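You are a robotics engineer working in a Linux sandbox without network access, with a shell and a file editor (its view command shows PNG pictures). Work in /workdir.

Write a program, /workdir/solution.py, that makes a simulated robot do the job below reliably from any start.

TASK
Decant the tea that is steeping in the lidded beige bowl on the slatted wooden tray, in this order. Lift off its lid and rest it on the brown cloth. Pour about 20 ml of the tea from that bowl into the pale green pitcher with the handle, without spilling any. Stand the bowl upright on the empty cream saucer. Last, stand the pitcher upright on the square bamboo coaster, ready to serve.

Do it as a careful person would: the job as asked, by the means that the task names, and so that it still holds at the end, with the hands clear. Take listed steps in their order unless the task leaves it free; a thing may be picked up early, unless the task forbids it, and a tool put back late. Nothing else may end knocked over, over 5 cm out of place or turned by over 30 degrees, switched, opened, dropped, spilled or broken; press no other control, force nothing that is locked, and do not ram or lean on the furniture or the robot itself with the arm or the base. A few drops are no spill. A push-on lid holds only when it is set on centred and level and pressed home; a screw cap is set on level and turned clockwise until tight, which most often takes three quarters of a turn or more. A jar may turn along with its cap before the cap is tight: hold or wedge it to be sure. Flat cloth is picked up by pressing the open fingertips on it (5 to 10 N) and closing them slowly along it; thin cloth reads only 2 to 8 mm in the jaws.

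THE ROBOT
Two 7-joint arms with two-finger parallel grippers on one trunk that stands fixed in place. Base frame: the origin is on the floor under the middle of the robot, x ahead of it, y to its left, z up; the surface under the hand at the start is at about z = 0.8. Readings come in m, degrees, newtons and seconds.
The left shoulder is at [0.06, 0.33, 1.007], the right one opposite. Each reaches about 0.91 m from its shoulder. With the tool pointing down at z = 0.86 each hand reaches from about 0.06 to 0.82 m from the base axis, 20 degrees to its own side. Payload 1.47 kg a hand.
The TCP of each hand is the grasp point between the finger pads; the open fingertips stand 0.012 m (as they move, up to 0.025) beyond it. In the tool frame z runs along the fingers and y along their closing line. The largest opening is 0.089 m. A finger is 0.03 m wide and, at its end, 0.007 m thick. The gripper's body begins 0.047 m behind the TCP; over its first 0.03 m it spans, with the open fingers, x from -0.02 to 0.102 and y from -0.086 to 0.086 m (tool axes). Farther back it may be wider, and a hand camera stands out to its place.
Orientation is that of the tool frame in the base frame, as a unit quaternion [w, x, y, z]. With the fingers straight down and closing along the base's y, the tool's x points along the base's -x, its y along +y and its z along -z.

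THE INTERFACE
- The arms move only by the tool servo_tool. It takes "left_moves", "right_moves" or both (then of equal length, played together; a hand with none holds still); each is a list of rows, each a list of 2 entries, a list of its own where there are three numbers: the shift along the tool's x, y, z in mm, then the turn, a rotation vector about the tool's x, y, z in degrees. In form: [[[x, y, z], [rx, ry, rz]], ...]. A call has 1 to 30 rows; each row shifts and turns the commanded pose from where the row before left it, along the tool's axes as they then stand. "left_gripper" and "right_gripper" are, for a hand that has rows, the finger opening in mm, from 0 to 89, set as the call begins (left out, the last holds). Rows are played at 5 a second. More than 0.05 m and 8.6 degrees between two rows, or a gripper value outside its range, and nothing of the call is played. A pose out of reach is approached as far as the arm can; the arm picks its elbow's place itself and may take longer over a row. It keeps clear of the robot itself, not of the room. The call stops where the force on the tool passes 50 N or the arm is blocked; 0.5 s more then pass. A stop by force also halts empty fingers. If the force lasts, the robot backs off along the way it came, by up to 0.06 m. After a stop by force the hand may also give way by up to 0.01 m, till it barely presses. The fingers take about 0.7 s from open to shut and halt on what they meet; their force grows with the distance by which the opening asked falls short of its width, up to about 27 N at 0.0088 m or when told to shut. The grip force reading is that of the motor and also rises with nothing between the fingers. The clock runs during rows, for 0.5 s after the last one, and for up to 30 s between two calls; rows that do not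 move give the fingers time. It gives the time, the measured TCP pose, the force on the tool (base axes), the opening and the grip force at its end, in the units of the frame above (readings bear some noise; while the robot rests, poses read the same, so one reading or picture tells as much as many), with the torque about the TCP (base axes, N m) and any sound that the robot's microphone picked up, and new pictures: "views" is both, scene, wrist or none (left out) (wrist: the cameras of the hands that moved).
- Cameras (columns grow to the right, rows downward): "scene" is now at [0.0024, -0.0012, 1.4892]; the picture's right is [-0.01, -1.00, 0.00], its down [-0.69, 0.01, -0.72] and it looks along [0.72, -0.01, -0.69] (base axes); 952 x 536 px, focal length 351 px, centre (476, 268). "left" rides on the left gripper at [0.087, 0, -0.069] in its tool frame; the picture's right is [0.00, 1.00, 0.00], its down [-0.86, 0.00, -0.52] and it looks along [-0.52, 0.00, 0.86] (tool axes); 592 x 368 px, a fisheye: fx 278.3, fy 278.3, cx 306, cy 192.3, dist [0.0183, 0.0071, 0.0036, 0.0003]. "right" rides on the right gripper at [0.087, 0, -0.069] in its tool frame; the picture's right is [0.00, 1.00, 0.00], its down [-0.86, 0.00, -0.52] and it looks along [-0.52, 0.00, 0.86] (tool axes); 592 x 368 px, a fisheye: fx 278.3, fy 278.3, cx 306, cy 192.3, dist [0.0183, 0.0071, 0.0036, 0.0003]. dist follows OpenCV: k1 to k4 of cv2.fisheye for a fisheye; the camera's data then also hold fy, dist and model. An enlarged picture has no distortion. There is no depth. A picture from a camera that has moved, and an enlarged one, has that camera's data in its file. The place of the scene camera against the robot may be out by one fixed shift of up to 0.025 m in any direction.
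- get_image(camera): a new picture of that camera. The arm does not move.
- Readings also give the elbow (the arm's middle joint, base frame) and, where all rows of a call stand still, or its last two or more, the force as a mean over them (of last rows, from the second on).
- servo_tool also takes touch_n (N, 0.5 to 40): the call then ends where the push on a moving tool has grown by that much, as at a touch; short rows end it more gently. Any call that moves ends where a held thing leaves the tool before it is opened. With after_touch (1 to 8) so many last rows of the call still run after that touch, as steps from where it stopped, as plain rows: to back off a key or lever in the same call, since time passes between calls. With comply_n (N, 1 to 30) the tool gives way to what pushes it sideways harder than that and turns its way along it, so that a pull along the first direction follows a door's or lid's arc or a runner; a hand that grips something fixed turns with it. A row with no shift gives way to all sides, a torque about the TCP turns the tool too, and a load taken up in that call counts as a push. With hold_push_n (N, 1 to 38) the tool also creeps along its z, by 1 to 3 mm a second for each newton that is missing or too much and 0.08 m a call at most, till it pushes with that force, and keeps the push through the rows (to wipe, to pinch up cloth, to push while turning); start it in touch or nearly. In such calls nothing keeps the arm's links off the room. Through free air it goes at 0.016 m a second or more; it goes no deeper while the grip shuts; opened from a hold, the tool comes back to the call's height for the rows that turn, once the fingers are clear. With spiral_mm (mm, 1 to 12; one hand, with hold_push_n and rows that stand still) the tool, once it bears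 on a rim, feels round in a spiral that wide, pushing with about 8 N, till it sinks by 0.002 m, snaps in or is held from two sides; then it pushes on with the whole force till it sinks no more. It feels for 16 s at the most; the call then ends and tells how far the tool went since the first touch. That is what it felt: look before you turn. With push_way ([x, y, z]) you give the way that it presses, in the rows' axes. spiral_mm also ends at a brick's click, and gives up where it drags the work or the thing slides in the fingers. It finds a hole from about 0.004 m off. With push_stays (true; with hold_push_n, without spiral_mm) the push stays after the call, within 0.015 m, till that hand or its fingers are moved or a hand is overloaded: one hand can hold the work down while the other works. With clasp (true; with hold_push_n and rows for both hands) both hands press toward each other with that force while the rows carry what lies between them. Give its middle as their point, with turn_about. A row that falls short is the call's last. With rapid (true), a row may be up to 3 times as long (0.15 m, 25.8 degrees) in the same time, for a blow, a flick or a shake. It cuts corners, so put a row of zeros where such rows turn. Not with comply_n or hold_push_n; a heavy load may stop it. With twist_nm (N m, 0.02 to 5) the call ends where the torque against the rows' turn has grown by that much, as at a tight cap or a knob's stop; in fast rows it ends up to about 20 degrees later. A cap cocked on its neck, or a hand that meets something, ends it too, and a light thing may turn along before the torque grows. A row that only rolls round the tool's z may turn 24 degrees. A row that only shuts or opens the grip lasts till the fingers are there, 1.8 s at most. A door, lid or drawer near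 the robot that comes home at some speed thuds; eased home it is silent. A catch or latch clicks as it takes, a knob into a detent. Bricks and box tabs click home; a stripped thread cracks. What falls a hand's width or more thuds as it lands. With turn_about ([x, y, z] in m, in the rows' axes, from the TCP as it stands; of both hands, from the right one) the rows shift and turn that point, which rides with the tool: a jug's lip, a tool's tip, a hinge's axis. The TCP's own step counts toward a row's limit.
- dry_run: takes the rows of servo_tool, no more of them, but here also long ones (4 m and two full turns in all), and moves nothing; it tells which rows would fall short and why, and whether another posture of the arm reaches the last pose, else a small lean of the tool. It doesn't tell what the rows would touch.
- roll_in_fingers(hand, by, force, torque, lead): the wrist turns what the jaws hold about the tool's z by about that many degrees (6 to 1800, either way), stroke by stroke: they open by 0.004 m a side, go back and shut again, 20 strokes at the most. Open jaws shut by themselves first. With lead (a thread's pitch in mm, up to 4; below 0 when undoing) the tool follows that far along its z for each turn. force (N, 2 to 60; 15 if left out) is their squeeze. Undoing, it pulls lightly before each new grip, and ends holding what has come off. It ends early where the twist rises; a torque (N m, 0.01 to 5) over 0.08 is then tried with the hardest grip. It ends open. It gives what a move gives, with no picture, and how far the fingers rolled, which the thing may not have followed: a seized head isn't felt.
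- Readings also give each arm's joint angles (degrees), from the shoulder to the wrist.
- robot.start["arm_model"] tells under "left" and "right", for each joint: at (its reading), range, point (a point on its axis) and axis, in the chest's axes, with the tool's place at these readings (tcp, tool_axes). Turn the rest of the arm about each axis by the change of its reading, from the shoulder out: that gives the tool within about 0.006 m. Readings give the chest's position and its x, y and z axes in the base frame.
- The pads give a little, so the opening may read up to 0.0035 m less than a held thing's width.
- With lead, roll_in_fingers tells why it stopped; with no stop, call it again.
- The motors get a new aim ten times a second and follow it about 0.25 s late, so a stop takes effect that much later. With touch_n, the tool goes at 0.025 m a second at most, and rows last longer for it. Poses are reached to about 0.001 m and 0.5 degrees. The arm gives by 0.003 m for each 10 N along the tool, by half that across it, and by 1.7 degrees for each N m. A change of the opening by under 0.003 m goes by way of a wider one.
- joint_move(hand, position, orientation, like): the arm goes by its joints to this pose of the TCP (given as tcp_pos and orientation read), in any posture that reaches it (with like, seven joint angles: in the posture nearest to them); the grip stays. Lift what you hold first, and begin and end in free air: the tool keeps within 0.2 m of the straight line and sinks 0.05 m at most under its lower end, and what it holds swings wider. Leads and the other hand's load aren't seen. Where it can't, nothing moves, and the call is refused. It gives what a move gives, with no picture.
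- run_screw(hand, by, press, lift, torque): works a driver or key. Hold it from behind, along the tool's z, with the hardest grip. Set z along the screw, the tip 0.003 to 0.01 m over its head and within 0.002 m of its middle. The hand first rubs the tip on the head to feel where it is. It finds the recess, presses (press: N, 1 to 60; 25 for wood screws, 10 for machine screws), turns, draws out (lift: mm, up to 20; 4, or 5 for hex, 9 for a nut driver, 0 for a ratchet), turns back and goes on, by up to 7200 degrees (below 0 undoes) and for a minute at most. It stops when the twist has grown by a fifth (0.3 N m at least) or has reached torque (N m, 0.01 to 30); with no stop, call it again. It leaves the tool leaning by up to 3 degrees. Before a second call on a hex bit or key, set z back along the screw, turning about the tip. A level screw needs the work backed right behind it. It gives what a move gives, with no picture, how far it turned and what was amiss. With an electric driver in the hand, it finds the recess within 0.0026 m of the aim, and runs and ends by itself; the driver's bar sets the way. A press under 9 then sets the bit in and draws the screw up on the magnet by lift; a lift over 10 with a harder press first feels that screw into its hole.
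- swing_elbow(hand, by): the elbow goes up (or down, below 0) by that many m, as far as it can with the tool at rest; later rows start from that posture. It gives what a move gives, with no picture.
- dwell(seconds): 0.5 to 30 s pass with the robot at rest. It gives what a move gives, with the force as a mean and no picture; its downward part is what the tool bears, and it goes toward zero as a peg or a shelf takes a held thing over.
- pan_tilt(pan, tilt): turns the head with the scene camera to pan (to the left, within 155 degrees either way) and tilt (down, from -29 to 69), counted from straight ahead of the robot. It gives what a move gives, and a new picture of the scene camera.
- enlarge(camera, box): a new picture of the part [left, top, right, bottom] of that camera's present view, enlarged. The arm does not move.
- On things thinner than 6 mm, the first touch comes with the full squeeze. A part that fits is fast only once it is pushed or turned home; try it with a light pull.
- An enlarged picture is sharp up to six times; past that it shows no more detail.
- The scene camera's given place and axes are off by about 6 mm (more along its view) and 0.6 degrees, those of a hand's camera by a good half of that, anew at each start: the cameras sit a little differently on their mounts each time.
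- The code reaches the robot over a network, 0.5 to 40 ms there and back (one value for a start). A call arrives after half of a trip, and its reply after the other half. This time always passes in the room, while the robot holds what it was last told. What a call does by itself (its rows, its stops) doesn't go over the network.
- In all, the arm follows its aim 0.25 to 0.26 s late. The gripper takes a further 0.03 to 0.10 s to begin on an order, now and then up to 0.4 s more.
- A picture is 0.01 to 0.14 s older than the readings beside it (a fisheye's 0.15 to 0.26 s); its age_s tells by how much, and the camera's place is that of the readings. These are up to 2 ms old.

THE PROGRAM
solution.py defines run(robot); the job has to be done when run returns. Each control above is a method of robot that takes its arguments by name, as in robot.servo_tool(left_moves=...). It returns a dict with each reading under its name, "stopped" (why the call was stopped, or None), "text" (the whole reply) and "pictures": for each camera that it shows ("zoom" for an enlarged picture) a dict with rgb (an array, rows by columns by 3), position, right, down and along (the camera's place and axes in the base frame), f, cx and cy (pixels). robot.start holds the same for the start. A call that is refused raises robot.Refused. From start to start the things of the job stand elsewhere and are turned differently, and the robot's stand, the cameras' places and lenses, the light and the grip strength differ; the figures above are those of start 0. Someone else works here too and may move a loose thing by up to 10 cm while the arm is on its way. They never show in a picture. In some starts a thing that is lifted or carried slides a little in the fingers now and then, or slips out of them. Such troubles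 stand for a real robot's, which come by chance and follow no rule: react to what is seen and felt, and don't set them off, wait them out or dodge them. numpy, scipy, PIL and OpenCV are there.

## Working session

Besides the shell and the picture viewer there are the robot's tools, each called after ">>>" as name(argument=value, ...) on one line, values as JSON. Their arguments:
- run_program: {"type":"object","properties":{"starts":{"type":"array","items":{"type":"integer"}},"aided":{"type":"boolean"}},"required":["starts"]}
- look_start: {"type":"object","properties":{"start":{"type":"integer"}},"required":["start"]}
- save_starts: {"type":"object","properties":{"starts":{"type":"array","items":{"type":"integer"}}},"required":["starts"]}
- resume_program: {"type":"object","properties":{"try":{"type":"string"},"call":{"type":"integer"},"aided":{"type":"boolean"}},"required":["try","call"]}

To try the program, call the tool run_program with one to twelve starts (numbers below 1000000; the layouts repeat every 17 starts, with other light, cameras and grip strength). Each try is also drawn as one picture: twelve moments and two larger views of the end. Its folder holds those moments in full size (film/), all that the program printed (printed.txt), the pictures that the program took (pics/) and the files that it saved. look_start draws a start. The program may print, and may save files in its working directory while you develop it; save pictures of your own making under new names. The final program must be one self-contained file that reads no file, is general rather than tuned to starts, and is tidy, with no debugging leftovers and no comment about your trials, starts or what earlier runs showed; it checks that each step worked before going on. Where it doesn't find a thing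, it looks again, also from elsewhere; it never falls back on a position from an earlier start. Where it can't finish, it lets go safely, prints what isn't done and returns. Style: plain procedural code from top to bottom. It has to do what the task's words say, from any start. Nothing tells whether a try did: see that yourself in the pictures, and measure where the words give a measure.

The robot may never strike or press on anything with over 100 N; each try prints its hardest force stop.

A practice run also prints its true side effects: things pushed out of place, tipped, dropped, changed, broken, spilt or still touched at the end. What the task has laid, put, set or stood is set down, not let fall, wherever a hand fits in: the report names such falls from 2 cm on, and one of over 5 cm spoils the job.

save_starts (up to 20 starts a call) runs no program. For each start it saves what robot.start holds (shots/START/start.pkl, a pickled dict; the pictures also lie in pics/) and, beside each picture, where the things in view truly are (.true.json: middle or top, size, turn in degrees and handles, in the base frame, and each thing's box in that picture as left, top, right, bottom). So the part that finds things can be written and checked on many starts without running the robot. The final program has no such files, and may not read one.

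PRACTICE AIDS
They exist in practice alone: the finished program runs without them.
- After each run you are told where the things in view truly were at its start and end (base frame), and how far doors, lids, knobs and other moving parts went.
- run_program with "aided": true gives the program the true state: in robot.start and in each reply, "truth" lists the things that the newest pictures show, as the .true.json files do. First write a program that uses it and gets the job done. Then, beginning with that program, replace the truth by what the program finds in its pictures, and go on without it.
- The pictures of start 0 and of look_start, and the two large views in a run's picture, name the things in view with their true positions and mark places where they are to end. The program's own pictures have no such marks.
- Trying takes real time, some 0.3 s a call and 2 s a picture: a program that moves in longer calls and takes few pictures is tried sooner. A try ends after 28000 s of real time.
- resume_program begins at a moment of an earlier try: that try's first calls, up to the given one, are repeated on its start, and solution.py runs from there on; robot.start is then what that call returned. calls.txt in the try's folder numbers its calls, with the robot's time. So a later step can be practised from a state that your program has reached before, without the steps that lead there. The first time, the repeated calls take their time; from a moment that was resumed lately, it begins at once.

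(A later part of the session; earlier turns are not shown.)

>>> run_program(starts=[34,35], aided=true)

```text
start 34: the program ran to its end; ended at 244 s after 136 calls; force stops 0; side effects: none; picture: runs/017_start34/film.png
truly, at the start (base frame, m): gaiwan lid middle [0.674, -0.177, 0.909], turned -90.0 degrees; tea cloth middle [0.563, 0.282, 0.803]; gaiwan bowl middle [0.674, -0.177, 0.878], turned -90.0 degrees; tea pitcher middle [0.37, -0.004, 0.837], turned 112.0 degrees; gaiwan saucer middle [0.756, -0.153, 0.857], turned -90.0 degrees; bamboo coaster middle [0.407, -0.232, 0.804], turned 33.0 degrees; third tassel lock tip middle [0.536, -0.176, 0.842], turned to 0.1 degrees (shut -80.0, open 80.0); second tassel lock tip middle [0.537, -0.169, 0.843], turned to 0.1 degrees (shut -80.0, open 80.0); first tassel lock tip middle [0.535, -0.161, 0.841], turned to 1.1 degrees (shut -80.0, open 80.0); fourth tassel lock tip middle [0.538, -0.184, 0.842], turned to 0.0 degrees (shut -80.0, open 80.0); third tassel lock middle [0.568, -0.182, 0.858], turned to -0.1 degrees (shut -80.0, open 80.0); fifth tassel lock tip middle [0.538, -0.191, 0.84], turned to 0.0 degrees (shut -80.0, open 80.0); fifth tassel lock middle [0.568, -0.191, 0.857], turned to -0.1 degrees (shut -80.0, open 80.0); first tassel lock middle [0.569, -0.173, 0.857], turned to -0.1 degrees (shut -80.0, open 80.0); tea cup middle [0.61, -0.005, 0.866], turned -90.0 degrees; tassel middle [0.595, -0.189, 0.858], turned to 0.0 degrees (shut -70.0, open 70.0)
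truly, at the end (base frame, m): gaiwan lid middle [0.562, 0.284, 0.816], turned -52.0 degrees; tea cloth middle [0.563, 0.282, 0.803]; gaiwan bowl middle [0.765, -0.153, 0.882], turned -106.0 degrees; tea pitcher middle [0.405, -0.217, 0.841], turned 103.0 degrees; gaiwan saucer middle [0.767, -0.153, 0.857], turned -98.0 degrees; bamboo coaster middle [0.407, -0.232, 0.804], turned 33.0 degrees; fifth tassel lock middle [0.568, -0.191, 0.857], turned to -1.1 degrees (shut -80.0, open 80.0); fourth tassel lock middle [0.568, -0.187, 0.858], turned to -1.2 degrees (shut -80.0, open 80.0); tea scale tare button middle [0.502, 0.515, 0.819], slid to -0.0 (shut 0.0, open 0.002); third tassel lock middle [0.568, -0.182, 0.858], turned to -1.1 degrees (shut -80.0, open 80.0); second tassel lock middle [0.569, -0.178, 0.858], turned to -1.1 degrees (shut -80.0, open 80.0); tassel middle [0.595, -0.189, 0.858], turned to 0.7 degrees (shut -70.0, open 70.0); fifth tassel lock tip middle [0.538, -0.191, 0.841], turned to -0.0 degrees (shut -80.0, open 80.0); first tassel lock middle [0.569, -0.173, 0.857], turned to -1.1 degrees (shut -80.0, open 80.0); fourth tassel lock tip middle [0.538, -0.184, 0.842], turned to -0.1 degrees (shut -80.0, open 80.0); tea spoon middle [0.56, 0.43, 0.807], turned -4.0 degrees
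truly, parts that move: third tassel lock tip turns from -80 (shut) to 80 (open) degrees: 0.1 at the start, 0.1 to 0.3 on the way, 0.3 at the end; second tassel lock tip turns from -80 (shut) to 80 (open) degrees: 0.1 at the start, 0.1 to 0.3 on the way, 0.3 at the end; first tassel lock tip turns from -80 (shut) to 80 (open) degrees: 1.1 at the start, 1.1 to 1.5 on the way, 1.5 at the end; fourth tassel lock tip turns from -80 (shut) to 80 (open) degrees: 0 at the start, -0.1 to 0 on the way, -0.1 at the end; third tassel lock turns from -80 (shut) to 80 (open) degrees: -0.1 at the start, -1.1 to -0.1 on the way, -1.1 at the end; fifth tassel lock tip turns from -80 (shut) to 80 (open) degrees: 0 at the start, 0 to 0 on the way, -0 at the end; fifth tassel lock turns from -80 (shut) to 80 (open) degrees: -0.1 at the start, -1.1 to -0.1 on the way, -1.1 at the end; first tassel lock turns from -80 (shut) to 80 (open) degrees: -0.1 at the start, -1.1 to -0.1 on the way, -1.1 at the end
.0, 14.0] 44
94 SLID bowl [4.0, 0.0, 14.0] [8.0, -2.0, 15.0] 50
94 SLID bowl [8.0, -2.0, 15.0] [4.0, 0.0, 13.0] 50
101 SLID bowl [4.0, 0.0, 14.0] [-1.0, -1.0, 8.0] 32
104 SLID bowl [-1.0, -1.0, 8.0] [-28.0, 1.0, -64.0] 1
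105 SLID bowl [-28.0, 1.0, -64.0] [4.0, 0.0, 14.0] 1
108 SLID bowl [4.0, 0.0, 13.0] [-18.0, 0.0, 18.0] 26
108 SLID bowl [-18.0, 0.0, 18.0] [4.0, 0.0, 13.0] 26
110 SLID bowl [4.0, 0.0, 13.0] [47.0, -2.0, 84.0] 33
110 SLID bowl [47.0, -2.0, 84.0] [4.0, 0.0, 14.0] 33
115 SLID bowl [4.0, 0.0, 14.0] [2.0, 2.0, 15.0] 49
115 SLID bowl [2.0, 2.0, 15.0] [4.0, 0.0, 14.0] 49
117 SLID bowl [4.0, 0.0, 14.0] [8.0, -2.0, 15.0] 55
117 SLID bowl [8.0, -2.0, 15.0] [4.0, 0.0, 14.0] 55
120 SLID bowl [4.0, 0.0, 14.0] [8.0, 2.0, 11.0] 58
120 SLID bowl [8.0, 2.0, 11.0] [4.0, 0.0, 14.0] 58
123 SLID bowl [4.0, 0.0, 14.0] [-3.0, -1.0, 15.0] 32
126 SLID bowl [-3.0, -1.0, 15.0] [-27.0, 2.0, -66.0] 1
128 SLID bowl [-27.0, 2.0, -66.0] [5.0, 0.0, 14.0] 1
128 Poured 22 ml.
132 SLID bowl [5.0, 0.0, 14.0] [-80.0, 224.0, -186.0] 1
134 SLID bowl [-80.0, 224.0, -186.0] [8.0, -4.0, 31.0] 30
134 SLID bowl [8.0, -4.0, 31.0] [4.0, 0.0, 14.0] 30
137 SLID bowl [4.0, 0.0, 14.0] [103.0, 2.0, 85.0] 1
139 SLID bowl [103.0, 2.0, 85.0] [-46.0, 1.0, 38.0] 1
139 SLID bowl [-46.0, 1.0, 38.0] [5.0, 0.0, 14.0] 1
141 SLID bowl [5.0, 0.0, 14.0] [-11.0, -3.0, 21.0] 1
144 SLID bowl [-11.0, -3.0, 21.0] [-5.0, 2.0, 16.0] 0
153 stand_bowl: the bowl does not sit in the saucer
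173 MOVED bowl [0.754, -0.154, 0.882] [0.753, -0.149, 0.882] 1
173 MOVED saucer [0.756, -0.153, 0.857] [0.765, -0.153, 0.857] 0
178 SLID bowl [83.0, 0.0, -14.0] [7.0, 1.0, 18.0] 2
180 SLID bowl [7.0, 1.0, 18.0] [-7.0, -81.0, -22.0] 1
182 SLID bowl [-7.0, -81.0, -22.0] [8.0, 1.0, 35.0] 30
182 SLID bowl [8.0, 1.0, 35.0] [7.0, 1.0, 18.0] 30
185 SLID bowl [7.0, 1.0, 18.0] [-78.0, 73.0, -46.0] 31
185 SLID bowl [-78.0, 73.0, -46.0] [8.0, 1.0, 18.0] 31
188 SLID bowl [8.0, 1.0, 18.0] [112.0, 0.0, 84.0] 1
190 SLID bowl [112.0, 0.0, 84.0] [-48.0, 0.0, 45.0] 1
190 SLID bowl [-48.0, 0.0, 45.0] [8.0, 1.0, 18.0] 1
192 SLID bowl [8.0, 1.0, 18.0] [-4.0, 2.0, 24.0] 1
196 SLID bowl [-4.0, 2.0, 24.0] [-1.0, 0.0, 22.0] 1
226 SLID pitcher [14.0, -1.0, -10.0] [-200.0, -34.0, 9.0] 0
226 SLID pitcher [-200.0, -34.0, 9.0] [16.0, -1.0, 25.0] 0
228 SLID pitcher [16.0, -1.0, 25.0] [21.0, -8.0, 46.0] 0
229 SLID pitcher [21.0, -8.0, 46.0] [14.0, -1.0, 30.0] 0
234 SLID pitcher [14.0, -1.0, 30.0] [14.0, 1.0, 45.0] 0
244 The tea is decanted and ready to serve.

start 35: the program ran to its end; ended at 319 s after 180 calls; force stops 0; side effects: none; picture: runs/017_start35/film.png
truly, at the start (base frame, m): gaiwan lid middle [0.674, -0.177, 0.909], turned -90.0 degrees; tea cloth middle [0.563, 0.282, 0.803]; gaiwan bowl middle [0.674, -0.177, 0.878], turned -90.0 degrees; tea pitcher middle [0.406, 0.113, 0.837], turned 78.0 degrees; gaiwan saucer middle [0.768, -0.155, 0.857], turned -11.0 degrees; bamboo coaster middle [0.235, -0.218, 0.804], turned 5.0 degrees; tea cup middle [0.61, -0.005, 0.866], turned -90.0 degrees; filigree pendant middle [0.542, -0.526, 0.801], turned -52.0 degrees; yellow paper sheet middle [0.585, -0.52, 0.8]; green leaf middle [0.681, 0.027, 0.851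], turned -90.0 degrees; burgundy satin cord middle [0.592, -0.528, 0.802]; first tassel lock tip middle [0.535, -0.161, 0.841], turned to 1.1 degrees (shut -80.0, open 80.0); second tassel lock tip middle [0.537, -0.169, 0.843], turned to 0.1 degrees (shut -80.0, open 80.0); tea cup middle [0.635, -0.112, 0.866], turned -90.0 degrees; third tassel lock tip middle [0.536, -0.176, 0.842], turned to 0.1 degrees (shut -80.0, open 80.0); first tassel lock middle [0.569, -0.173, 0.857], turned to -0.1 degrees (shut -80.0, open 80.0)
truly, at the end (base frame, m): gaiwan lid middle [0.562, 0.284, 0.816], turned -53.0 degrees; tea cloth middle [0.563, 0.282, 0.803]; gaiwan bowl middle [0.767, -0.158, 0.882], turned -107.0 degrees; tea pitcher middle [0.406, 0.113, 0.837], turned 78.0 degrees; gaiwan saucer middle [0.772, -0.155, 0.857], turned -14.0 degrees; bamboo coaster middle [0.235, -0.218, 0.804], turned 5.0 degrees; fifth tassel lock middle [0.568, -0.191, 0.857], turned to -1.3 degrees (shut -80.0, open 80.0); fourth tassel lock middle [0.568, -0.187, 0.858], turned to -1.4 degrees (shut -80.0, open 80.0); third tassel lock middle [0.568, -0.182, 0.858], turned to -1.4 degrees (shut -80.0, open 80.0); tea scale tare button middle [0.502, 0.515, 0.819], slid to -0.0 (shut 0.0, open 0.002); second tassel lock middle [0.569, -0.178, 0.858], turned to -1.3 degrees (shut -80.0, open 80.0); tassel middle [0.595, -0.189, 0.858], turned to 0.9 degrees (shut -70.0, open 70.0); fifth tassel lock tip middle [0.537, -0.191, 0.841], turned to -0.1 degrees (shut -80.0, open 80.0); first tassel lock middle [0.569, -0.173, 0.857], turned to -1.3 degrees (shut -80.0, open 80.0); fourth tassel lock tip middle [0.538, -0.184, 0.842], turned to -0.1 degrees (shut -80.0, open 80.0); tea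 spoon middle [0.56, 0.43, 0.807], turned -4.0 degrees
truly, parts that move: first tassel lock tip turns from -80 (shut) to 80 (open) degrees: 1.1 at the start, 1.1 to 1.2 on the way, 1.2 at the end; second tassel lock tip turns from -80 (shut) to 80 (open) degrees: 0.1 at the start, 0.1 to 0.2 on the way, 0.2 at the end; third tassel lock tip turns from -80 (shut) to 80 (open) degrees: 0.1 at the start, 0.1 to 0.4 on the way, 0.4 at the end; first tassel lock turns from -80 (shut) to 80 (open) degrees: -0.1 at the start, -1.3 to -0.1 on the way, -1.3 at the end; tea scale tare button slides from 0 (shut) to 2 (open) mm: -0 at the start, -0 to -0 on the way, -0 at the end; fifth tassel lock turns from -80 (shut) to 80 (open) degrees: -0.1 at the start, -1.3 to -0.1 on the way, -1.3 at the end; fourth tassel lock turns from -80 (shut) to 80 (open) degrees: -0.1 at the start, -1.4 to -0.1 on the way, -1.4 at the end; third tassel lock turns from -80 (shut) to 80 (open) degrees: -0.1 at the start, -1.4 to -0.1 on the way, -1.4 at the end
and_bowl: the bowl does not sit in the saucer
178 SLID bowl [80.0, 0.0, -20.0] [5.0, 0.0, 14.0] 0
181 SLID bowl [5.0, 0.0, 14.0] [-12.0, -95.0, -30.0] 0
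183 SLID bowl [-12.0, -95.0, -30.0] [6.0, 1.0, 28.0] 30
183 SLID bowl [6.0, 1.0, 28.0] [5.0, -1.0, 14.0] 30
185 SLID bowl [5.0, -1.0, 14.0] [12.0, 15.0, 18.0] 30
185 SLID bowl [12.0, 15.0, 18.0] [5.0, 0.0, 14.0] 30
187 SLID bowl [5.0, 0.0, 14.0] [-80.0, 61.0, -48.0] 31
187 SLID bowl [-80.0, 61.0, -48.0] [5.0, 0.0, 14.0] 31
190 SLID bowl [5.0, 0.0, 14.0] [107.0, -1.0, 82.0] 0
192 SLID bowl [107.0, -1.0, 82.0] [-47.0, -1.0, 38.0] 1
192 SLID bowl [-47.0, -1.0, 38.0] [5.0, 0.0, 14.0] 1
194 SLID bowl [5.0, 0.0, 14.0] [-12.0, 0.0, 21.0] 0
197 SLID bowl [-12.0, 0.0, 21.0] [-2.0, 2.0, 18.0] 0
206 stand_bowl: the bowl does not sit in the saucer
230 SLID bowl [80.0, 1.0, -21.0] [5.0, -1.0, 14.0] 0
233 SLID bowl [5.0, -1.0, 14.0] [-11.0, -97.0, -24.0] 0
235 SLID bowl [-11.0, -97.0, -24.0] [9.0, 3.0, 25.0] 30
235 SLID bowl [9.0, 3.0, 25.0] [5.0, 0.0, 13.0] 30
237 SLID bowl [5.0, 0.0, 13.0] [3.0, 10.0, 12.0] 30
237 SLID bowl [3.0, 10.0, 12.0] [5.0, 0.0, 13.0] 30
240 SLID bowl [5.0, 0.0, 13.0] [-79.0, 67.0, -46.0] 31
240 SLID bowl [-79.0, 67.0, -46.0] [5.0, 0.0, 13.0] 31
242 SLID bowl [5.0, 0.0, 13.0] [110.0, -2.0, 79.0] 1
245 SLID bowl [110.0, -2.0, 79.0] [-50.0, 2.0, 38.0] 0
245 SLID bowl [-50.0, 2.0, 38.0] [6.0, 0.0, 13.0] 0
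247 SLID bowl [6.0, 0.0, 13.0] [-9.0, 0.0, 20.0] 0
250 SLID bowl [-9.0, 0.0, 20.0] [-3.0, -1.0, 17.0] 0
258 stand_bowl: the bowl does not sit in the saucer
284 SLID bowl [81.0, 0.0, -20.0] [6.0, 1.0, 13.0] 2
286 SLID bowl [6.0, 1.0, 13.0] [-15.0, -92.0, -32.0] 0
288 SLID bowl [-15.0, -92.0, -32.0] [11.0, 0.0, 28.0] 30
288 SLID bowl [11.0, 0.0, 28.0] [6.0, 0.0, 13.0] 30
291 SLID bowl [6.0, 0.0, 13.0] [114.0, 10.0, 84.0] 1
294 SLID bowl [114.0, 10.0, 84.0] [-46.0, 1.0, 41.0] 1
294 SLID bowl [-46.0, 1.0, 41.0] [7.0, 0.0, 14.0] 1
296 SLID bowl [7.0, 0.0, 14.0] [1.0, 2.0, 17.0] 0
296 stand_bowl: the right hand fell short of its aim
298 SLID bowl [1.0, 2.0, 17.0] [60.0, 0.0, -11.0] 1
298 let_go: the right hand fell short of its aim
300 SLID bowl [60.0, 0.0, -11.0] [14.0, 0.0, 10.0] 0
302 SLID bowl [14.0, 0.0, 10.0] [-36.0, 89.0, -87.0] 1
305 SLID bowl [-36.0, 89.0, -87.0] [-47.0, 0.0, 39.0] 1
305 SLID bowl [-47.0, 0.0, 39.0] [7.0, 0.0, 14.0] 1
307 SLID bowl [7.0, 0.0, 14.0] [-8.0, 3.0, 20.0] 0
309 SLID bowl [-8.0, 3.0, 20.0] [-1.0, 1.0, 17.0] 0
319 Not done: bowl on the saucer, pitcher on the coaster.
```

```bash
cd /workdir; grep -v "held\|SLID" runs/017_start34/log.txt | cut -c1-210 | head -230
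```

```text
0.0 ===== look_round
3.3 look_round/park/travel l [469.5, 380.3, 1220.0] [-9.0, -42.0, 0.0, 131.0, 9.0, 46.0, -13.0] [-0.5, 0.0, 0.3] 0.0888 0.1  
3.3    picture 1 look_round/picture left
6.6 look_round/park/travel r [470.0, -379.6, 1219.7] [-8.0, -42.0, -1.0, 131.0, 8.0, 46.0, -13.0] [0.7, -0.6, 0.6] 0.0889 0.0  
6.6    picture 2 look_round/picture right
7.8    picture 3 look_round/search/picture scene
7.8    find bowl [668.7, -162.6, 905.5] score 0.99 err [-5.3, 14.4]
7.8    find saucer [747.0, -138.7, 863.0] score 0.67 err [-9.0, 14.3]
7.8    find cloth [556.0, 288.0, 804.0] score 0.89 err [-7.0, 6.0]
7.8    find pitcher [377.8, -8.8, 873.0] score 0.85 err [2.8, 7.8]
7.8    find coaster [408.0, -220.0, 807.0] score 0.87 err [1.0, 12.0]
12.1 look_round/calibrate/calibrate/go_over/travel r [629.8, -172.4, 1050.5] [13.0, 0.0, 2.0, 116.0, 0.0, 32.0, 0.0] [0.6, -0.3, -1.2] 0.0889 0.2  
13.7 look_round/calibrate/calibrate/go_over/sight r [630.9, -174.0, 1050.8] [13.0, 0.0, 2.0, 116.0, 0.0, 32.0, 0.0] [-0.1, -0.9, 0.5] 0.0889 0.0  
13.7    picture 4 look_round/calibrate/calibrate/go_over/sight/picture right
13.7    find bowl [673.3, -174.6, 905.5] score 0.97 err [-0.7, 2.4]
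17.1 look_round/calibrate/calibrate/sight r [635.9, -251.9, 979.8] [-2.0, 13.0, -8.0, 114.0, 75.0, 61.0, -118.0] [0.4, -0.2, 0.0] 0.0889 0.1  
17.1    picture 5 look_round/calibrate/calibrate/sight/picture right
17.1    find bowl [672.3, -176.0, 905.5] score 0.97 err [-1.7, 1.0]
20.4 look_round/calibrate/calibrate/sight r [648.8, -186.2, 1016.0] [20.0, 8.0, -7.0, 108.0, 10.0, 40.0, -18.0] [0.3, -0.3, -0.1] 0.0889 0.0  
20.4    picture 6 look_round/calibrate/calibrate/sight/picture right
20.4    find bowl [672.7, -175.2, 905.5] score 0.96 err [-1.3, 1.8]
23.8 look_round/calibrate/calibrate/sight r [614.0, -153.3, 998.4] [34.0, 4.0, -9.0, 120.0, -57.0, 36.0, 88.0] [-1.0, 0.2, -0.1] 0.0889 0.0  
23.8    picture 7 look_round/calibrate/calibrate/sight/picture right
23.8    find bowl [674.6, -174.8, 905.5] score 0.99 err [0.6, 2.2]
23.8    mount [-1.2, -0.6, 1.2] [0.18, 0.17, -1.59] err [0.2, 0.5]
23.8 ===== rest_lid
26.7 rest_lid/sight r [673.8, -175.6, 995.4] [10.0, 9.0, 4.0, 119.0, 0.0, 12.0, 0.0] [-1.2, -0.2, 0.4] 0.0889 0.1  
26.7    picture 8 rest_lid/sight/picture right
26.7    find bowl [675.5, -177.7, 905.5] score 0.97 err [1.5, -0.7]
31.0 rest_lid/take r [675.3, -177.9, 942.1] [12.0, 15.0, 2.0, 122.0, -4.0, 4.0, 3.0] [-0.3, -0.4, -0.3] 0.0425 0.0  
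32.5 rest_lid/take/set_fingers r [675.2, -177.8, 942.3] [12.0, 15.0, 2.0, 122.0, -4.0, 4.0, 3.0] [0.2, 0.3, 0.5] 0.0206 24.0  
34.6 rest_lid/shift r [676.2, -179.1, 981.7] [11.0, 11.0, 3.0, 120.0, -2.0, 10.0, 2.0] [-0.6, 0.6, -0.6] 0.0206 24.2  
39.4 rest_lid/sight r [505.4, 205.3, 980.5] [39.0, 22.0, 11.0, 104.0, -12.0, 14.0, 9.0] [-0.8, 0.5, -0.6] 0.0206 24.3  
39.4    picture 9 rest_lid/sight/picture right
39.4    find cloth [563.4, 284.2, 804.0] score 0.90 err [0.4, 2.2]
43.7 rest_lid/set_down r [561.9, 283.4, 872.6] [45.0, 50.0, 7.0, 78.0, -15.0, 13.0, 10.0] [0.8, 0.9, -0.3] 0.0206 24.1  
45.3 rest_lid/set_down r [562.9, 284.7, 869.9] [45.0, 50.0, 7.0, 77.0, -15.0, 13.0, 10.0] [-0.4, 0.1, -0.2] 0.0206 24.2  
50.3 rest_lid/set_down r [562.8, 284.7, 848.8] [45.0, 52.0, 7.0, 77.0, -15.0, 12.0, 10.0] [-0.2, 0.5, 1.1] 0.0206 23.8  stopped in row 23 (right hand): the force on the tool changed by as much as was asked; the
51.8 rest_lid/set_down/draw_back/set_fingers r [562.9, 284.7, 848.8] [45.0, 52.0, 7.0, 77.0, -15.0, 12.0, 10.0] [0.2, 0.1, 0.6] 0.0448 0.0  
51.8      now at lid [0.562, 0.284, 0.816] 0
54.5 rest_lid/set_down/draw_back/shift r [535.0, 250.2, 902.3] [44.0, 38.0, 8.0, 92.0, -15.0, 11.0, 11.0] [-0.6, 0.1, 0.3] 0.0448 0.0  
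56.3 rest_lid/sight r [525.0, 239.9, 933.9] [43.0, 33.0, 8.0, 95.0, -15.0, 12.0, 11.0] [0.0, 0.5, 0.0] 0.0448 0.2  
56.3    picture 10 rest_lid/sight/picture right
56.3    find lid [562.4, 284.9, 806.5] score 0.62 err [0.4, 0.9]
56.3 ===== pour_tea
58.6 pour_tea/lift_bowl/go_over/rise/shift r [526.1, 237.5, 1029.4] [40.0, 26.0, 12.0, 90.0, -12.0, 25.0, 7.0] [0.2, -0.3, -0.6] 0.0448 0.1  
59.8 pour_tea/lift_bowl/go_over/travel r [636.1, -188.1, 1050.2] [14.0, 1.0, 0.0, 115.0, 0.0, 32.0, 0.0] [-0.3, 0.0, -0.9] 0.0448 0.0  
61.3 pour_tea/lift_bowl/go_over/sight r [636.9, -186.4, 1051.7] [14.0, 1.0, 0.0, 115.0, 0.0, 33.0, 0.0] [0.0, 0.2, 0.2] 0.0448 0.1  
61.3    picture 11 pour_tea/lift_bowl/go_over/sight/picture right
61.3    find bowl [674.5, -176.7, 905.5] score 0.95 err [0.5, 0.3]
61.3    find cup None score 0.46 err None
61.3    find cup None score 0.46 err None
61.3    find saucer [755.1, -151.4, 863.0] score 0.83 err [-0.9, 1.6]
65.3 pour_tea/lift_bowl r [645.2, -253.4, 968.5] [-5.0, 20.0, -7.0, 110.0, 78.0, 70.0, -125.0] [0.8, -0.2, 0.6] 0.0448 0.0  
67.2 pour_tea/lift_bowl/sight r [644.5, -252.4, 909.9] [-6.0, 26.0, -6.0, 110.0, 81.0, 69.0, -132.0] [0.9, -0.3, -0.1] 0.0448 0.0  
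67.2    picture 12 pour_tea/lift_bowl/sight/picture right
67.2    find bowl [673.4, -176.6, 905.5] score 0.90 err [-0.6, 0.4]
72.6 pour_tea/lift_bowl/take r [669.5, -189.8, 880.2] [-2.0, 32.0, -3.0, 106.0, 86.0, 62.0, -133.0] [0.1, 1.3, 0.3] 0.0885 0.1  
74.4 pour_tea/lift_bowl/take/set_fingers r [669.4, -189.7, 880.2] [-2.0, 32.0, -3.0, 106.0, 86.0, 62.0, -133.0] [-0.5, -0.6, 0.1] 0.0751 13.8  
75.8 pour_tea/lift_bowl/take/set_fingers r [669.4, -189.8, 880.1] [-2.0, 32.0, -3.0, 106.0, 86.0, 62.0, -133.0] [0.1, 0.2, -0.7] 0.0751 26.8  
78.9 pour_tea/lift_bowl/shift r [668.7, -189.7, 966.9] [-1.0, 22.0, -3.0, 106.0, 81.0, 63.0, -123.0] [-0.1, -0.5, -1.1] 0.0751 26.6  
78.9    picture 13 pour_tea/lift_bowl/picture right
78.9    follow True [-22.7, -0.1, 26.5] tilt 0.8 side -0.8 err [-0.5, 0.3, -1.6]
82.3 pour_tea r [423.7, -162.8, 969.4] [-4.0, 3.0, -2.0, 129.0, 57.0, 89.0, -136.0] [-0.1, -0.1, -0.7] 0.0751 26.8  
83.7 pour_tea r [423.9, -162.9, 969.4] [-4.0, 3.0, -2.0, 129.0, 57.0, 89.0, -136.0] [-1.0, 1.5, -0.7] 0.0751 25.9  
83.7    picture 14 pour_tea/measure_tea/picture right
83.7    follow True [-22.8, 0.1, 27.2] tilt 0.3 side -1.1 err [-0.9, 0.8, -2.6]
83.7    tea 37.0
86.5 pour_tea/sight r [426.2, -167.7, 954.2] [1.0, -7.0, 3.0, 132.0, 42.0, 71.0, -122.0] [-0.9, -0.3, -1.7] 0.0751 26.4  
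86.5    picture 15 pour_tea/sight/picture right
86.5    follow True [-22.3, 0.5, 27.0] tilt 25.6 side -1.0 err [-0.2, 0.1, -1.6]
86.5    find pitcher [373.6, -17.6, 873.0] score 0.95 err [-1.5, -1.1]
88.8 pour_tea/sight r [394.9, -85.4, 929.2] [8.0, -8.0, 12.0, 137.0, 43.0, 59.0, -112.0] [0.5, -0.5, -0.5] 0.0751 26.9  
88.8    picture 16 pour_tea/sight/picture right
88.8    follow True [-22.2, 0.2, 26.9] tilt 31.7 side -1.0 err [0.2, 0.2, -1.7]
88.8    find pitcher [374.2, -17.1, 873.0] score 1.00 err [-0.9, -0.6]
92.0 pour_tea/tip_bowl r [397.8, -84.3, 928.0] [9.0, -9.0, 16.0, 135.0, 31.0, 55.0, -101.0] [-0.1, -0.9, -1.2] 0.0751 26.5  
92.0    picture 17 pour_tea/tip_bowl/picture right
92.0    follow True [-22.6, 0.5, 27.0] tilt 42.6 side -1.0 err [0.0, -0.3, -2.0]
94.2 pour_tea/tip_bowl r [394.1, -79.2, 928.5] [10.0, -10.0, 20.0, 135.0, 24.0, 54.0, -92.0] [-0.7, 0.5, -0.9] 0.0751 26.4  
94.2    picture 18 pour_tea/tip_bowl/picture right
94.2    follow True [-22.6, 0.4, 26.9] tilt 49.4 side -1.2 err [-0.3, -0.6, -2.5]
98.1 pour_tea/tip_bowl r [395.1, -77.9, 929.4] [10.0, -9.0, 20.0, 134.0, 21.0, 54.0, -90.0] [-0.8, 0.1, -0.7] 0.0751 25.7  
98.1    picture 19 pour_tea/tip_bowl/picture right
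98.1    follow True [-22.2, 0.2, 27.0] tilt 51.8 side -0.9 err [-0.4, -0.3, -1.8]
101.0 pour_tea/tip_bowl r [396.9, -87.5, 930.2] [8.0, -8.0, 12.0, 137.0, 43.0, 59.0, -112.0] [0.3, 0.6, -1.1] 0.0751 26.5  
103.9 pour_tea r [419.8, -156.4, 969.6] [-2.0, 4.0, -3.0, 128.0, 56.0, 90.0, -137.0] [-0.8, -0.5, -2.4] 0.0751 26.0  
105.2 pour_tea r [419.6, -156.1, 969.6] [-2.0, 4.0, -3.0, 128.0, 56.0, 90.0, -137.0] [-0.1, 0.3, -1.8] 0.0751 25.9  
105.2    picture 20 pour_tea/measure_tea/picture right
105.2    follow True [-23.0, 0.3, 26.7] tilt 0.5 side -1.0 err [-0.4, 1.0, -2.4]
105.2    tea 24.0
107.9 pour_tea/sight r [420.7, -159.3, 953.5] [2.0, -7.0, 3.0, 132.0, 42.0, 72.0, -122.0] [0.6, 0.5, -2.1] 0.0751 25.9  
107.9    picture 21 pour_tea/sight/picture right
107.9    follow True [-22.8, 0.1, 27.2] tilt 25.6 side -1.0 err [-0.5, 0.1, -2.7]
107.9    find pitcher [373.3, -17.3, 873.0] score 0.77 err [-1.7, -0.8]
110.3 pour_tea/sight r [395.6, -84.7, 929.2] [9.0, -8.0, 11.0, 137.0, 43.0, 58.0, -112.0] [0.0, 0.4, -1.4] 0.0751 25.5  
110.3    picture 22 pour_tea/sight/picture right
110.3    follow True [-22.5, 0.2, 27.3] tilt 31.8 side -1.2 err [-0.2, -0.2, -2.3]
110.3    find pitcher [374.2, -17.9, 873.0] score 1.00 err [-0.8, -1.4]
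114.6 pour_tea/tip_bowl r [396.2, -83.0, 929.6] [10.0, -10.0, 18.0, 135.0, 25.0, 55.0, -94.0] [-0.2, 0.1, -1.2] 0.0751 26.2  
114.6    picture 23 pour_tea/tip_bowl/picture right
114.6    follow True [-22.8, 0.5, 27.0] tilt 48.4 side -1.1 err [-0.2, -1.1, -2.5]
116.6 pour_tea/tip_bowl r [393.2, -78.9, 930.8] [11.0, -10.0, 20.0, 134.0, 18.0, 54.0, -87.0] [-0.6, 0.1, -1.5] 0.0744 26.4  
116.6    picture 24 pour_tea/tip_bowl/picture right
116.6    follow True [-22.6, 0.2, 26.8] tilt 54.5 side -1.0 err [-0.1, -1.2, -1.8]
120.5 pour_tea/tip_bowl r [394.1, -75.2, 934.8] [11.0, -9.0, 22.0, 132.0, 15.0, 55.0, -83.0] [-0.1, -0.2, -0.1] 0.0744 26.3  
120.5    picture 25 pour_tea/tip_bowl/picture right
120.5    follow True [-22.6, 0.3, 26.6] tilt 57.2 side -1.1 err [0.2, -1.2, -1.8]
123.3 pour_tea/tip_bowl r [396.1, -87.0, 928.9] [10.0, -8.0, 10.0, 137.0, 43.0, 59.0, -113.0] [-0.4, 1.0, -0.5] 0.0744 25.8  
126.2 pour_tea r [420.3, -157.0, 969.2] [-1.0, 4.0, -4.0, 128.0, 57.0, 90.0, -137.0] [0.2, 0.7, -0.9] 0.0744 26.1  
127.5 pour_tea r [420.1, -156.8, 969.2] [-1.0, 4.0, -4.0, 129.0, 57.0, 90.0, -137.0] [0.2, 0.1, -1.3] 0.0744 25.8  
127.5    picture 26 pour_tea/measure_tea/picture right
127.5    follow True [-22.8, 0.0, 26.9] tilt 0.2 side -0.9 err [-1.2, 0.6, -2.6]
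127.5    tea 15.25
127.5 Poured 22 ml.
127.5 ===== stand_bowl
131.7 stand_bowl r [689.9, -292.8, 968.9] [-8.0, 26.0, -8.0, 100.0, 79.0, 70.0, -121.0] [-0.3, -0.4, -1.3] 0.0744 25.9  
134.0 stand_bowl/sight r [695.0, -272.8, 972.9] [8.0, 25.0, -16.0, 92.0, 48.0, 62.0, -93.0] [0.1, -0.2, -1.7] 0.0744 25.8  
134.0    picture 27 stand_bowl/sight/picture right
134.0    follow True [-22.6, -0.3, 26.6] tilt 30.2 side -0.6 err [-0.7, 0.9, -1.7]
134.0    find saucer [754.0, -152.1, 863.0] score 1.00 err [-2.0, 0.9]
136.8 stand_bowl r [748.4, -167.2, 966.9] [2.0, 34.0, -2.0, 90.0, 82.0, 57.0, -115.0] [0.1, -0.5, -1.5] 0.0744 25.8  
139.2 stand_bowl/set_down r [749.6, -166.5, 910.5] [1.0, 39.0, -1.0, 90.0, 86.0, 56.0, -121.0] [-0.2, 0.4, -0.5] 0.0744 26.2  
139.2    picture 28 stand_bowl/set_down/picture right
139.2    follow True [-22.5, -0.5, 26.8] tilt 0.4 side -0.3 err [-0.3, 0.6, -1.9]
141.2 stand_bowl/set_down r [746.6, -164.8, 893.5] [1.0, 40.0, 0.0, 90.0, 87.0, 56.0, -124.0] [-0.2, -0.2, -1.1] 0.0744 26.3  
144.1 stand_bowl/set_down r [747.6, -166.4, 884.0] [0.0, 42.0, 0.0, 90.0, 88.0, 56.0, -125.0] [0.7, -0.7, -0.2] 0.0744 25.7  stopped in row 12 (right hand): the force on the tool changed by as much as was asked
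145.4 stand_bowl/set_down/draw_back/set_fingers r [747.6, -166.4, 884.1] [0.0, 41.0, 0.0, 90.0, 87.0, 55.0, -125.0] [-0.7, -0.3, 0.2] 0.0848 0.1  
145.4      now at bowl [0.754, -0.154, 0.882] 0
148.3 stand_bowl/set_down/draw_back/shift r [719.7, -223.9, 913.4] [-4.0, 34.0, -2.0, 97.0, 84.0, 61.0, -125.0] [-0.4, 1.5, 0.3] 0.0848 0.0  
150.2 stand_bowl/shift r [719.8, -224.4, 983.2] [-4.0, 28.0, -3.0, 96.0, 80.0, 62.0, -117.0] [-0.4, 0.4, 0.7] 0.0848 0.1  
152.6 stand_bowl/sight r [710.9, -199.8, 1013.5] [11.0, 17.0, -8.0, 101.0, 55.0, 40.0, -81.0] [-0.5, 0.8, -0.4] 0.0848 0.2  
152.6    picture 29 stand_bowl/sight/picture right
152.6    find bowl [753.6, -152.6, 909.5] score 0.99 err [-0.4, 1.4]
152.6 stand_bowl: the bowl does not sit in the saucer
152.6 ===== let_go
154.3 let_go/park/rise/shift r [710.8, -200.0, 1029.0] [12.0, 17.0, -8.0, 100.0, 53.0, 42.0, -79.0] [-0.4, -0.1, -0.6] 0.0848 0.2  
156.3 let_go/park/travel r [469.9, -380.0, 1220.1] [-9.0, -42.0, -1.0, 131.0, 9.0, 46.0, -13.0] [-0.5, -0.2, 0.1] 0.0848 0.1  
157.0 let_go/park/travel l [470.2, 379.2, 1219.8] [-9.0, -42.0, 0.0, 131.0, 9.0, 46.0, -13.0] [-0.3, -0.7, 0.1] 0.0888 0.1  
157.0 ===== stand_bowl
159.0 stand_bowl/lift_bowl/go_over/travel r [714.8, -162.3, 1054.4] [14.0, 16.0, 0.0, 95.0, 0.0, 37.0, 0.0] [0.0, 1.0, -0.7] 0.0848 0.1  
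160.5 stand_bowl/lift_bowl/go_over/sight r [715.7, -163.4, 1055.1] [14.0, 16.0, 0.0, 94.0, 0.0, 37.0, 0.0] [-0.1, -0.1, -0.3] 0.0848 0.1  
160.5    picture 30 stand_bowl/lift_bowl/go_over/sight/picture right
160.5    find bowl [753.8, -153.1, 909.5] score 0.98 err [-0.2, 0.9]
160.5    find cup None score 0.43 err None
160.5    find cup None score 0.43 err None
160.5    find saucer [697.0, -21.6, 863.0] score 0.52 err [-59.0, 131.4]
164.5 stand_bowl/lift_bowl r [724.3, -228.8, 972.4] [-30.0, 36.0, 29.0, 92.0, 62.0, 56.0, -113.0] [-0.1, -0.7, -1.0] 0.0848 0.0  
166.4 stand_bowl/lift_bowl/sight r [725.8, -229.1, 915.6] [-29.0, 41.0, 29.0, 92.0, 62.0, 53.0, -119.0] [0.3, 0.5, 0.1] 0.0848 0.0  
166.4    picture 31 stand_bowl/lift_bowl/sight/picture right
166.4    find bowl [752.6, -153.3, 909.5] score 0.99 err [-1.4, 0.7]
171.7 stand_bowl/lift_bowl/take r [746.2, -167.3, 882.3] [-22.0, 48.0, 30.0, 87.0, 63.0, 46.0, -119.0] [0.3, 0.0, -0.5] 0.0887 0.0  
173.0 stand_bowl/lift_bowl/take/set_fingers r [746.4, -167.1, 883.0] [-22.0, 48.0, 30.0, 87.0, 63.0, 46.0, -119.0] [-1.0, 0.8, 1.6] 0.0726 5.6  
173.0 MOVED bowl [0.754, -0.154, 0.882] [0.753, -0.149, 0.882] 1
173.0 MOVED saucer [0.756, -0.153, 0.857] [0.765, -0.153, 0.857] 0
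174.4 stand_bowl/lift_bowl/take/set_fingers r [746.4, -167.3, 882.9] [-22.0, 48.0, 30.0, 87.0, 63.0, 46.0, -120.0] [-1.7, -0.4, 3.1] 0.072 25.2  
177.5 stand_bowl/lift_bowl/shift r [746.4, -166.2, 965.7] [-23.0, 40.0, 30.0, 87.0, 61.0, 49.0, -111.0] [-0.5, -0.5, -1.4] 0.072 25.2  
177.5    picture 32 stand_bowl/lift_bowl/picture right
177.5    follow True [-19.1, 0.6, 31.5] tilt 2.4 side -1.9 err [-0.7, 1.2, -1.5]
179.8 stand_bowl r [657.7, -177.8, 969.1] [-30.0, 27.0, 32.0, 104.0, 63.0, 58.0, -116.0] [0.1, 0.2, -1.4] 0.072 24.7  
182.1 stand_bowl/sight r [662.3, -160.0, 972.6] [-14.0, 23.0, 23.0, 96.0, 30.0, 54.0, -84.0] [-0.2, -0.3, -0.7] 0.072 24.5  
182.1    picture 33 stand_bowl/sight/picture right
182.1    follow True [-18.8, 0.8, 31.8] tilt 29.2 side -2.0 err [-0.8, 0.4, -1.8]
182.1    find saucer None score 0.44 err None
182.1    picture 34 stand_bowl/sight/search/picture scene
182.1    find saucer [763.0, -152.2, 863.0] score 0.50 err [-2.0, 0.8]
185.0 stand_bowl/sight r [701.4, -280.6, 973.6] [-20.0, 26.0, 18.0, 90.0, 30.0, 56.0, -82.0] [0.6, 0.3, -0.7] 0.072 24.6  
185.0    picture 35 stand_bowl/sight/picture right
185.0    follow True [-18.7, 0.6, 31.1] tilt 30.9 side -2.1 err [-0.9, 0.6, -1.6]
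185.0    find saucer [763.2, -152.5, 863.0] score 1.00 err [-1.8, 0.5]
188.0 stand_bowl r [755.5, -173.0, 968.7] [-25.0, 40.0, 34.0, 88.0, 60.0, 44.0, -106.0] [-0.4, 0.1, -0.7] 0.072 25.2  
190.3 stand_bowl/set_down r [753.7, -170.5, 906.7] [-25.0, 46.0, 35.0, 89.0, 62.0, 40.0, -114.0] [-0.5, 0.2, -1.6] 0.072 24.7  
190.3    picture 36 stand_bowl/set_down/picture right
190.3    follow True [-18.7, 0.3, 31.1] tilt 0.5 side -1.7 err [-0.9, 1.1, -1.3]
192.4 stand_bowl/set_down r [755.4, -170.8, 893.4] [-25.0, 47.0, 35.0, 89.0, 63.0, 40.0, -116.0] [0.2, 0.2, -0.2] 0.072 25.1  
195.5 stand_bowl/set_down r [754.6, -170.4, 883.1] [-24.0, 48.0, 35.0, 89.0, 63.0, 39.0, -117.0] [0.6, 0.3, -0.6] 0.072 24.5  stopped in row 13 (right hand): the force on the tool changed by as much as was aske
196.8 stand_bowl/set_down/draw_back/set_fingers r [754.6, -170.1, 883.5] [-24.0, 48.0, 35.0, 89.0, 63.0, 39.0, -117.0] [-0.3, 0.7, 1.4] 0.0855 0.0  
196.8      now at bowl [0.764, -0.154, 0.882] 0
199.7 stand_bowl/set_down/draw_back/shift r [726.1, -229.2, 912.3] [-33.0, 40.0, 35.0, 96.0, 63.0, 46.0, -117.0] [-1.0, 1.4, -0.3] 0.0855 0.0  
201.7 stand_bowl/shift r [727.4, -227.7, 982.6] [-33.0, 34.0, 35.0, 95.0, 61.0, 49.0, -109.0] [0.6, 0.5, -0.2] 0.0855 0.0  
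204.0 stand_bowl/sight r [720.9, -203.0, 1011.8] [-17.0, 20.0, 25.0, 100.0, 41.0, 34.0, -74.0] [0.0, 0.6, 0.1] 0.0855 0.1  
204.0    picture 37 stand_bowl/sight/picture right
204.0    find bowl [765.4, -152.1, 909.5] score 0.98 err [0.4, 0.9]
204.0 ===== stand_pitcher
205.8 stand_pitcher/go_over/rise/shift r [720.8, -202.8, 1031.0] [-17.0, 19.0, 25.0, 98.0, 39.0, 37.0, -72.0] [-0.7, 0.1, -0.5] 0.0855 0.0  
207.8 stand_pitcher/go_over/travel r [345.7, -45.9, 1018.2] [13.0, -42.0, 30.0, 152.0, 36.0, 37.0, -26.0] [0.0, -0.8, -0.2] 0.0855 0.1  
209.3 stand_pitcher/go_over/sight r [344.8, -46.7, 1018.3] [13.0, -42.0, 30.0, 152.0, 36.0, 38.0, -26.0] [0.7, 0.7, -0.1] 0.0855 0.0  
209.3    picture 38 stand_pitcher/go_over/sight/picture right
209.3    find pitcher [375.4, -16.7, 873.0] score 0.90 err [0.3, -0.2]
209.3    handle 112.0 112.0
213.2 stand_pitcher r [375.9, -16.7, 952.0] [15.0, -4.0, 29.0, 123.0, 2.0, 60.0, -67.0] [-0.4, -0.3, -0.9] 0.0887 0.1  
214.9 stand_pitcher/sight r [375.5, -16.9, 912.7] [15.0, -1.0, 29.0, 128.0, 1.0, 54.0, -66.0] [0.4, -0.3, 0.1] 0.0887 0.1  
214.9    picture 39 stand_pitcher/sight/picture right
214.9    find pitcher [375.1, -18.4, 873.0] score 0.77 err [0.1, -1.9]
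219.2 stand_pitcher/take r [374.9, -18.0, 861.8] [16.0, 4.0, 29.0, 132.0, -3.0, 45.0, -63.0] [0.5, 0.3, 0.5] 0.0887 0.1  
220.5 stand_pitcher/take/set_fingers r [374.9, -18.2, 862.0] [16.0, 4.0, 29.0, 132.0, -3.0, 45.0, -63.0] [-0.7, -1.4, 0.1] 0.0751 28.1  
222.6 stand_pitcher/shift r [375.3, -19.0, 896.7] [16.0, 0.0, 29.0, 130.0, 0.0, 50.0, -65.0] [-0.3, 0.4, -2.4] 0.0751 27.8  
225.7 stand_pitcher/sight r [414.7, -234.2, 912.8] [4.0, -16.0, 11.0, 143.0, 4.0, 53.0, -88.0] [0.2, 0.3, -1.9] 0.0751 28.2  
225.7    picture 40 stand_pitcher/sight/picture right
225.7    find coaster [407.4, -231.8, 807.0] score 0.77 err [0.4, 0.2]
227.7 stand_pitcher/set_down r [405.9, -230.4, 891.7] [5.0, -16.0, 11.0, 146.0, 4.0, 49.0, -88.0] [-0.4, -0.3, -1.5] 0.0751 27.8  
229.2 stand_pitcher/set_down r [406.1, -231.5, 886.3] [5.0, -15.0, 11.0, 147.0, 4.0, 48.0, -88.0] [0.6, -0.6, -0.8] 0.0751 27.7  
234.0 stand_pitcher/set_down r [408.5, -231.8, 865.7] [4.0, -12.0, 11.0, 148.0, 3.0, 44.0, -88.0] [-0.7, 0.0, -0.5] 0.0751 28.1  stopped in row 22 (right hand): the force on the tool changed by as much as was a
235.3 stand_pitcher/set_down/draw_back/set_fingers r [407.6, -231.7, 866.0] [4.0, -12.0, 11.0, 148.0, 4.0, 44.0, -87.0] [0.3, 0.7, -0.5] 0.0885 0.0  
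235.3      now at pitcher [0.405, -0.217, 0.841] 0
238.3 stand_pitcher/set_down/draw_back/shift r [407.0, -231.1, 936.4] [5.0, -20.0, 10.0, 142.0, 4.0, 57.0, -88.0] [-0.7, 0.1, -0.5] 0.0885 0.2  
240.0 stand_pitcher/sight r [407.6, -231.9, 966.7] [5.0, -22.0, 10.0, 138.0, 4.0, 63.0, -88.0] [0.2, 0.2, 0.5] 0.0885 0.1  
240.0    picture 41 stand_pitcher/sight/picture right
240.0    find pitcher [408.2, -231.8, 877.0] score 0.63 err [0.2, -1.6]
242.1 stand_pitcher/park/rise/shift r [408.8, -232.3, 1029.1] [5.0, -23.0, 9.0, 129.0, 4.0, 73.0, -88.0] [0.3, 0.1, 0.4] 0.0885 0.1  
244.3 stand_pitcher/park/travel r [469.8, -380.0, 1220.5] [-9.0, -42.0, -1.0, 131.0, 9.0, 47.0, -13.0] [0.2, 1.1, 0.6] 0.0885 0.1  
244.3 The tea is decanted and ready to serve.
```

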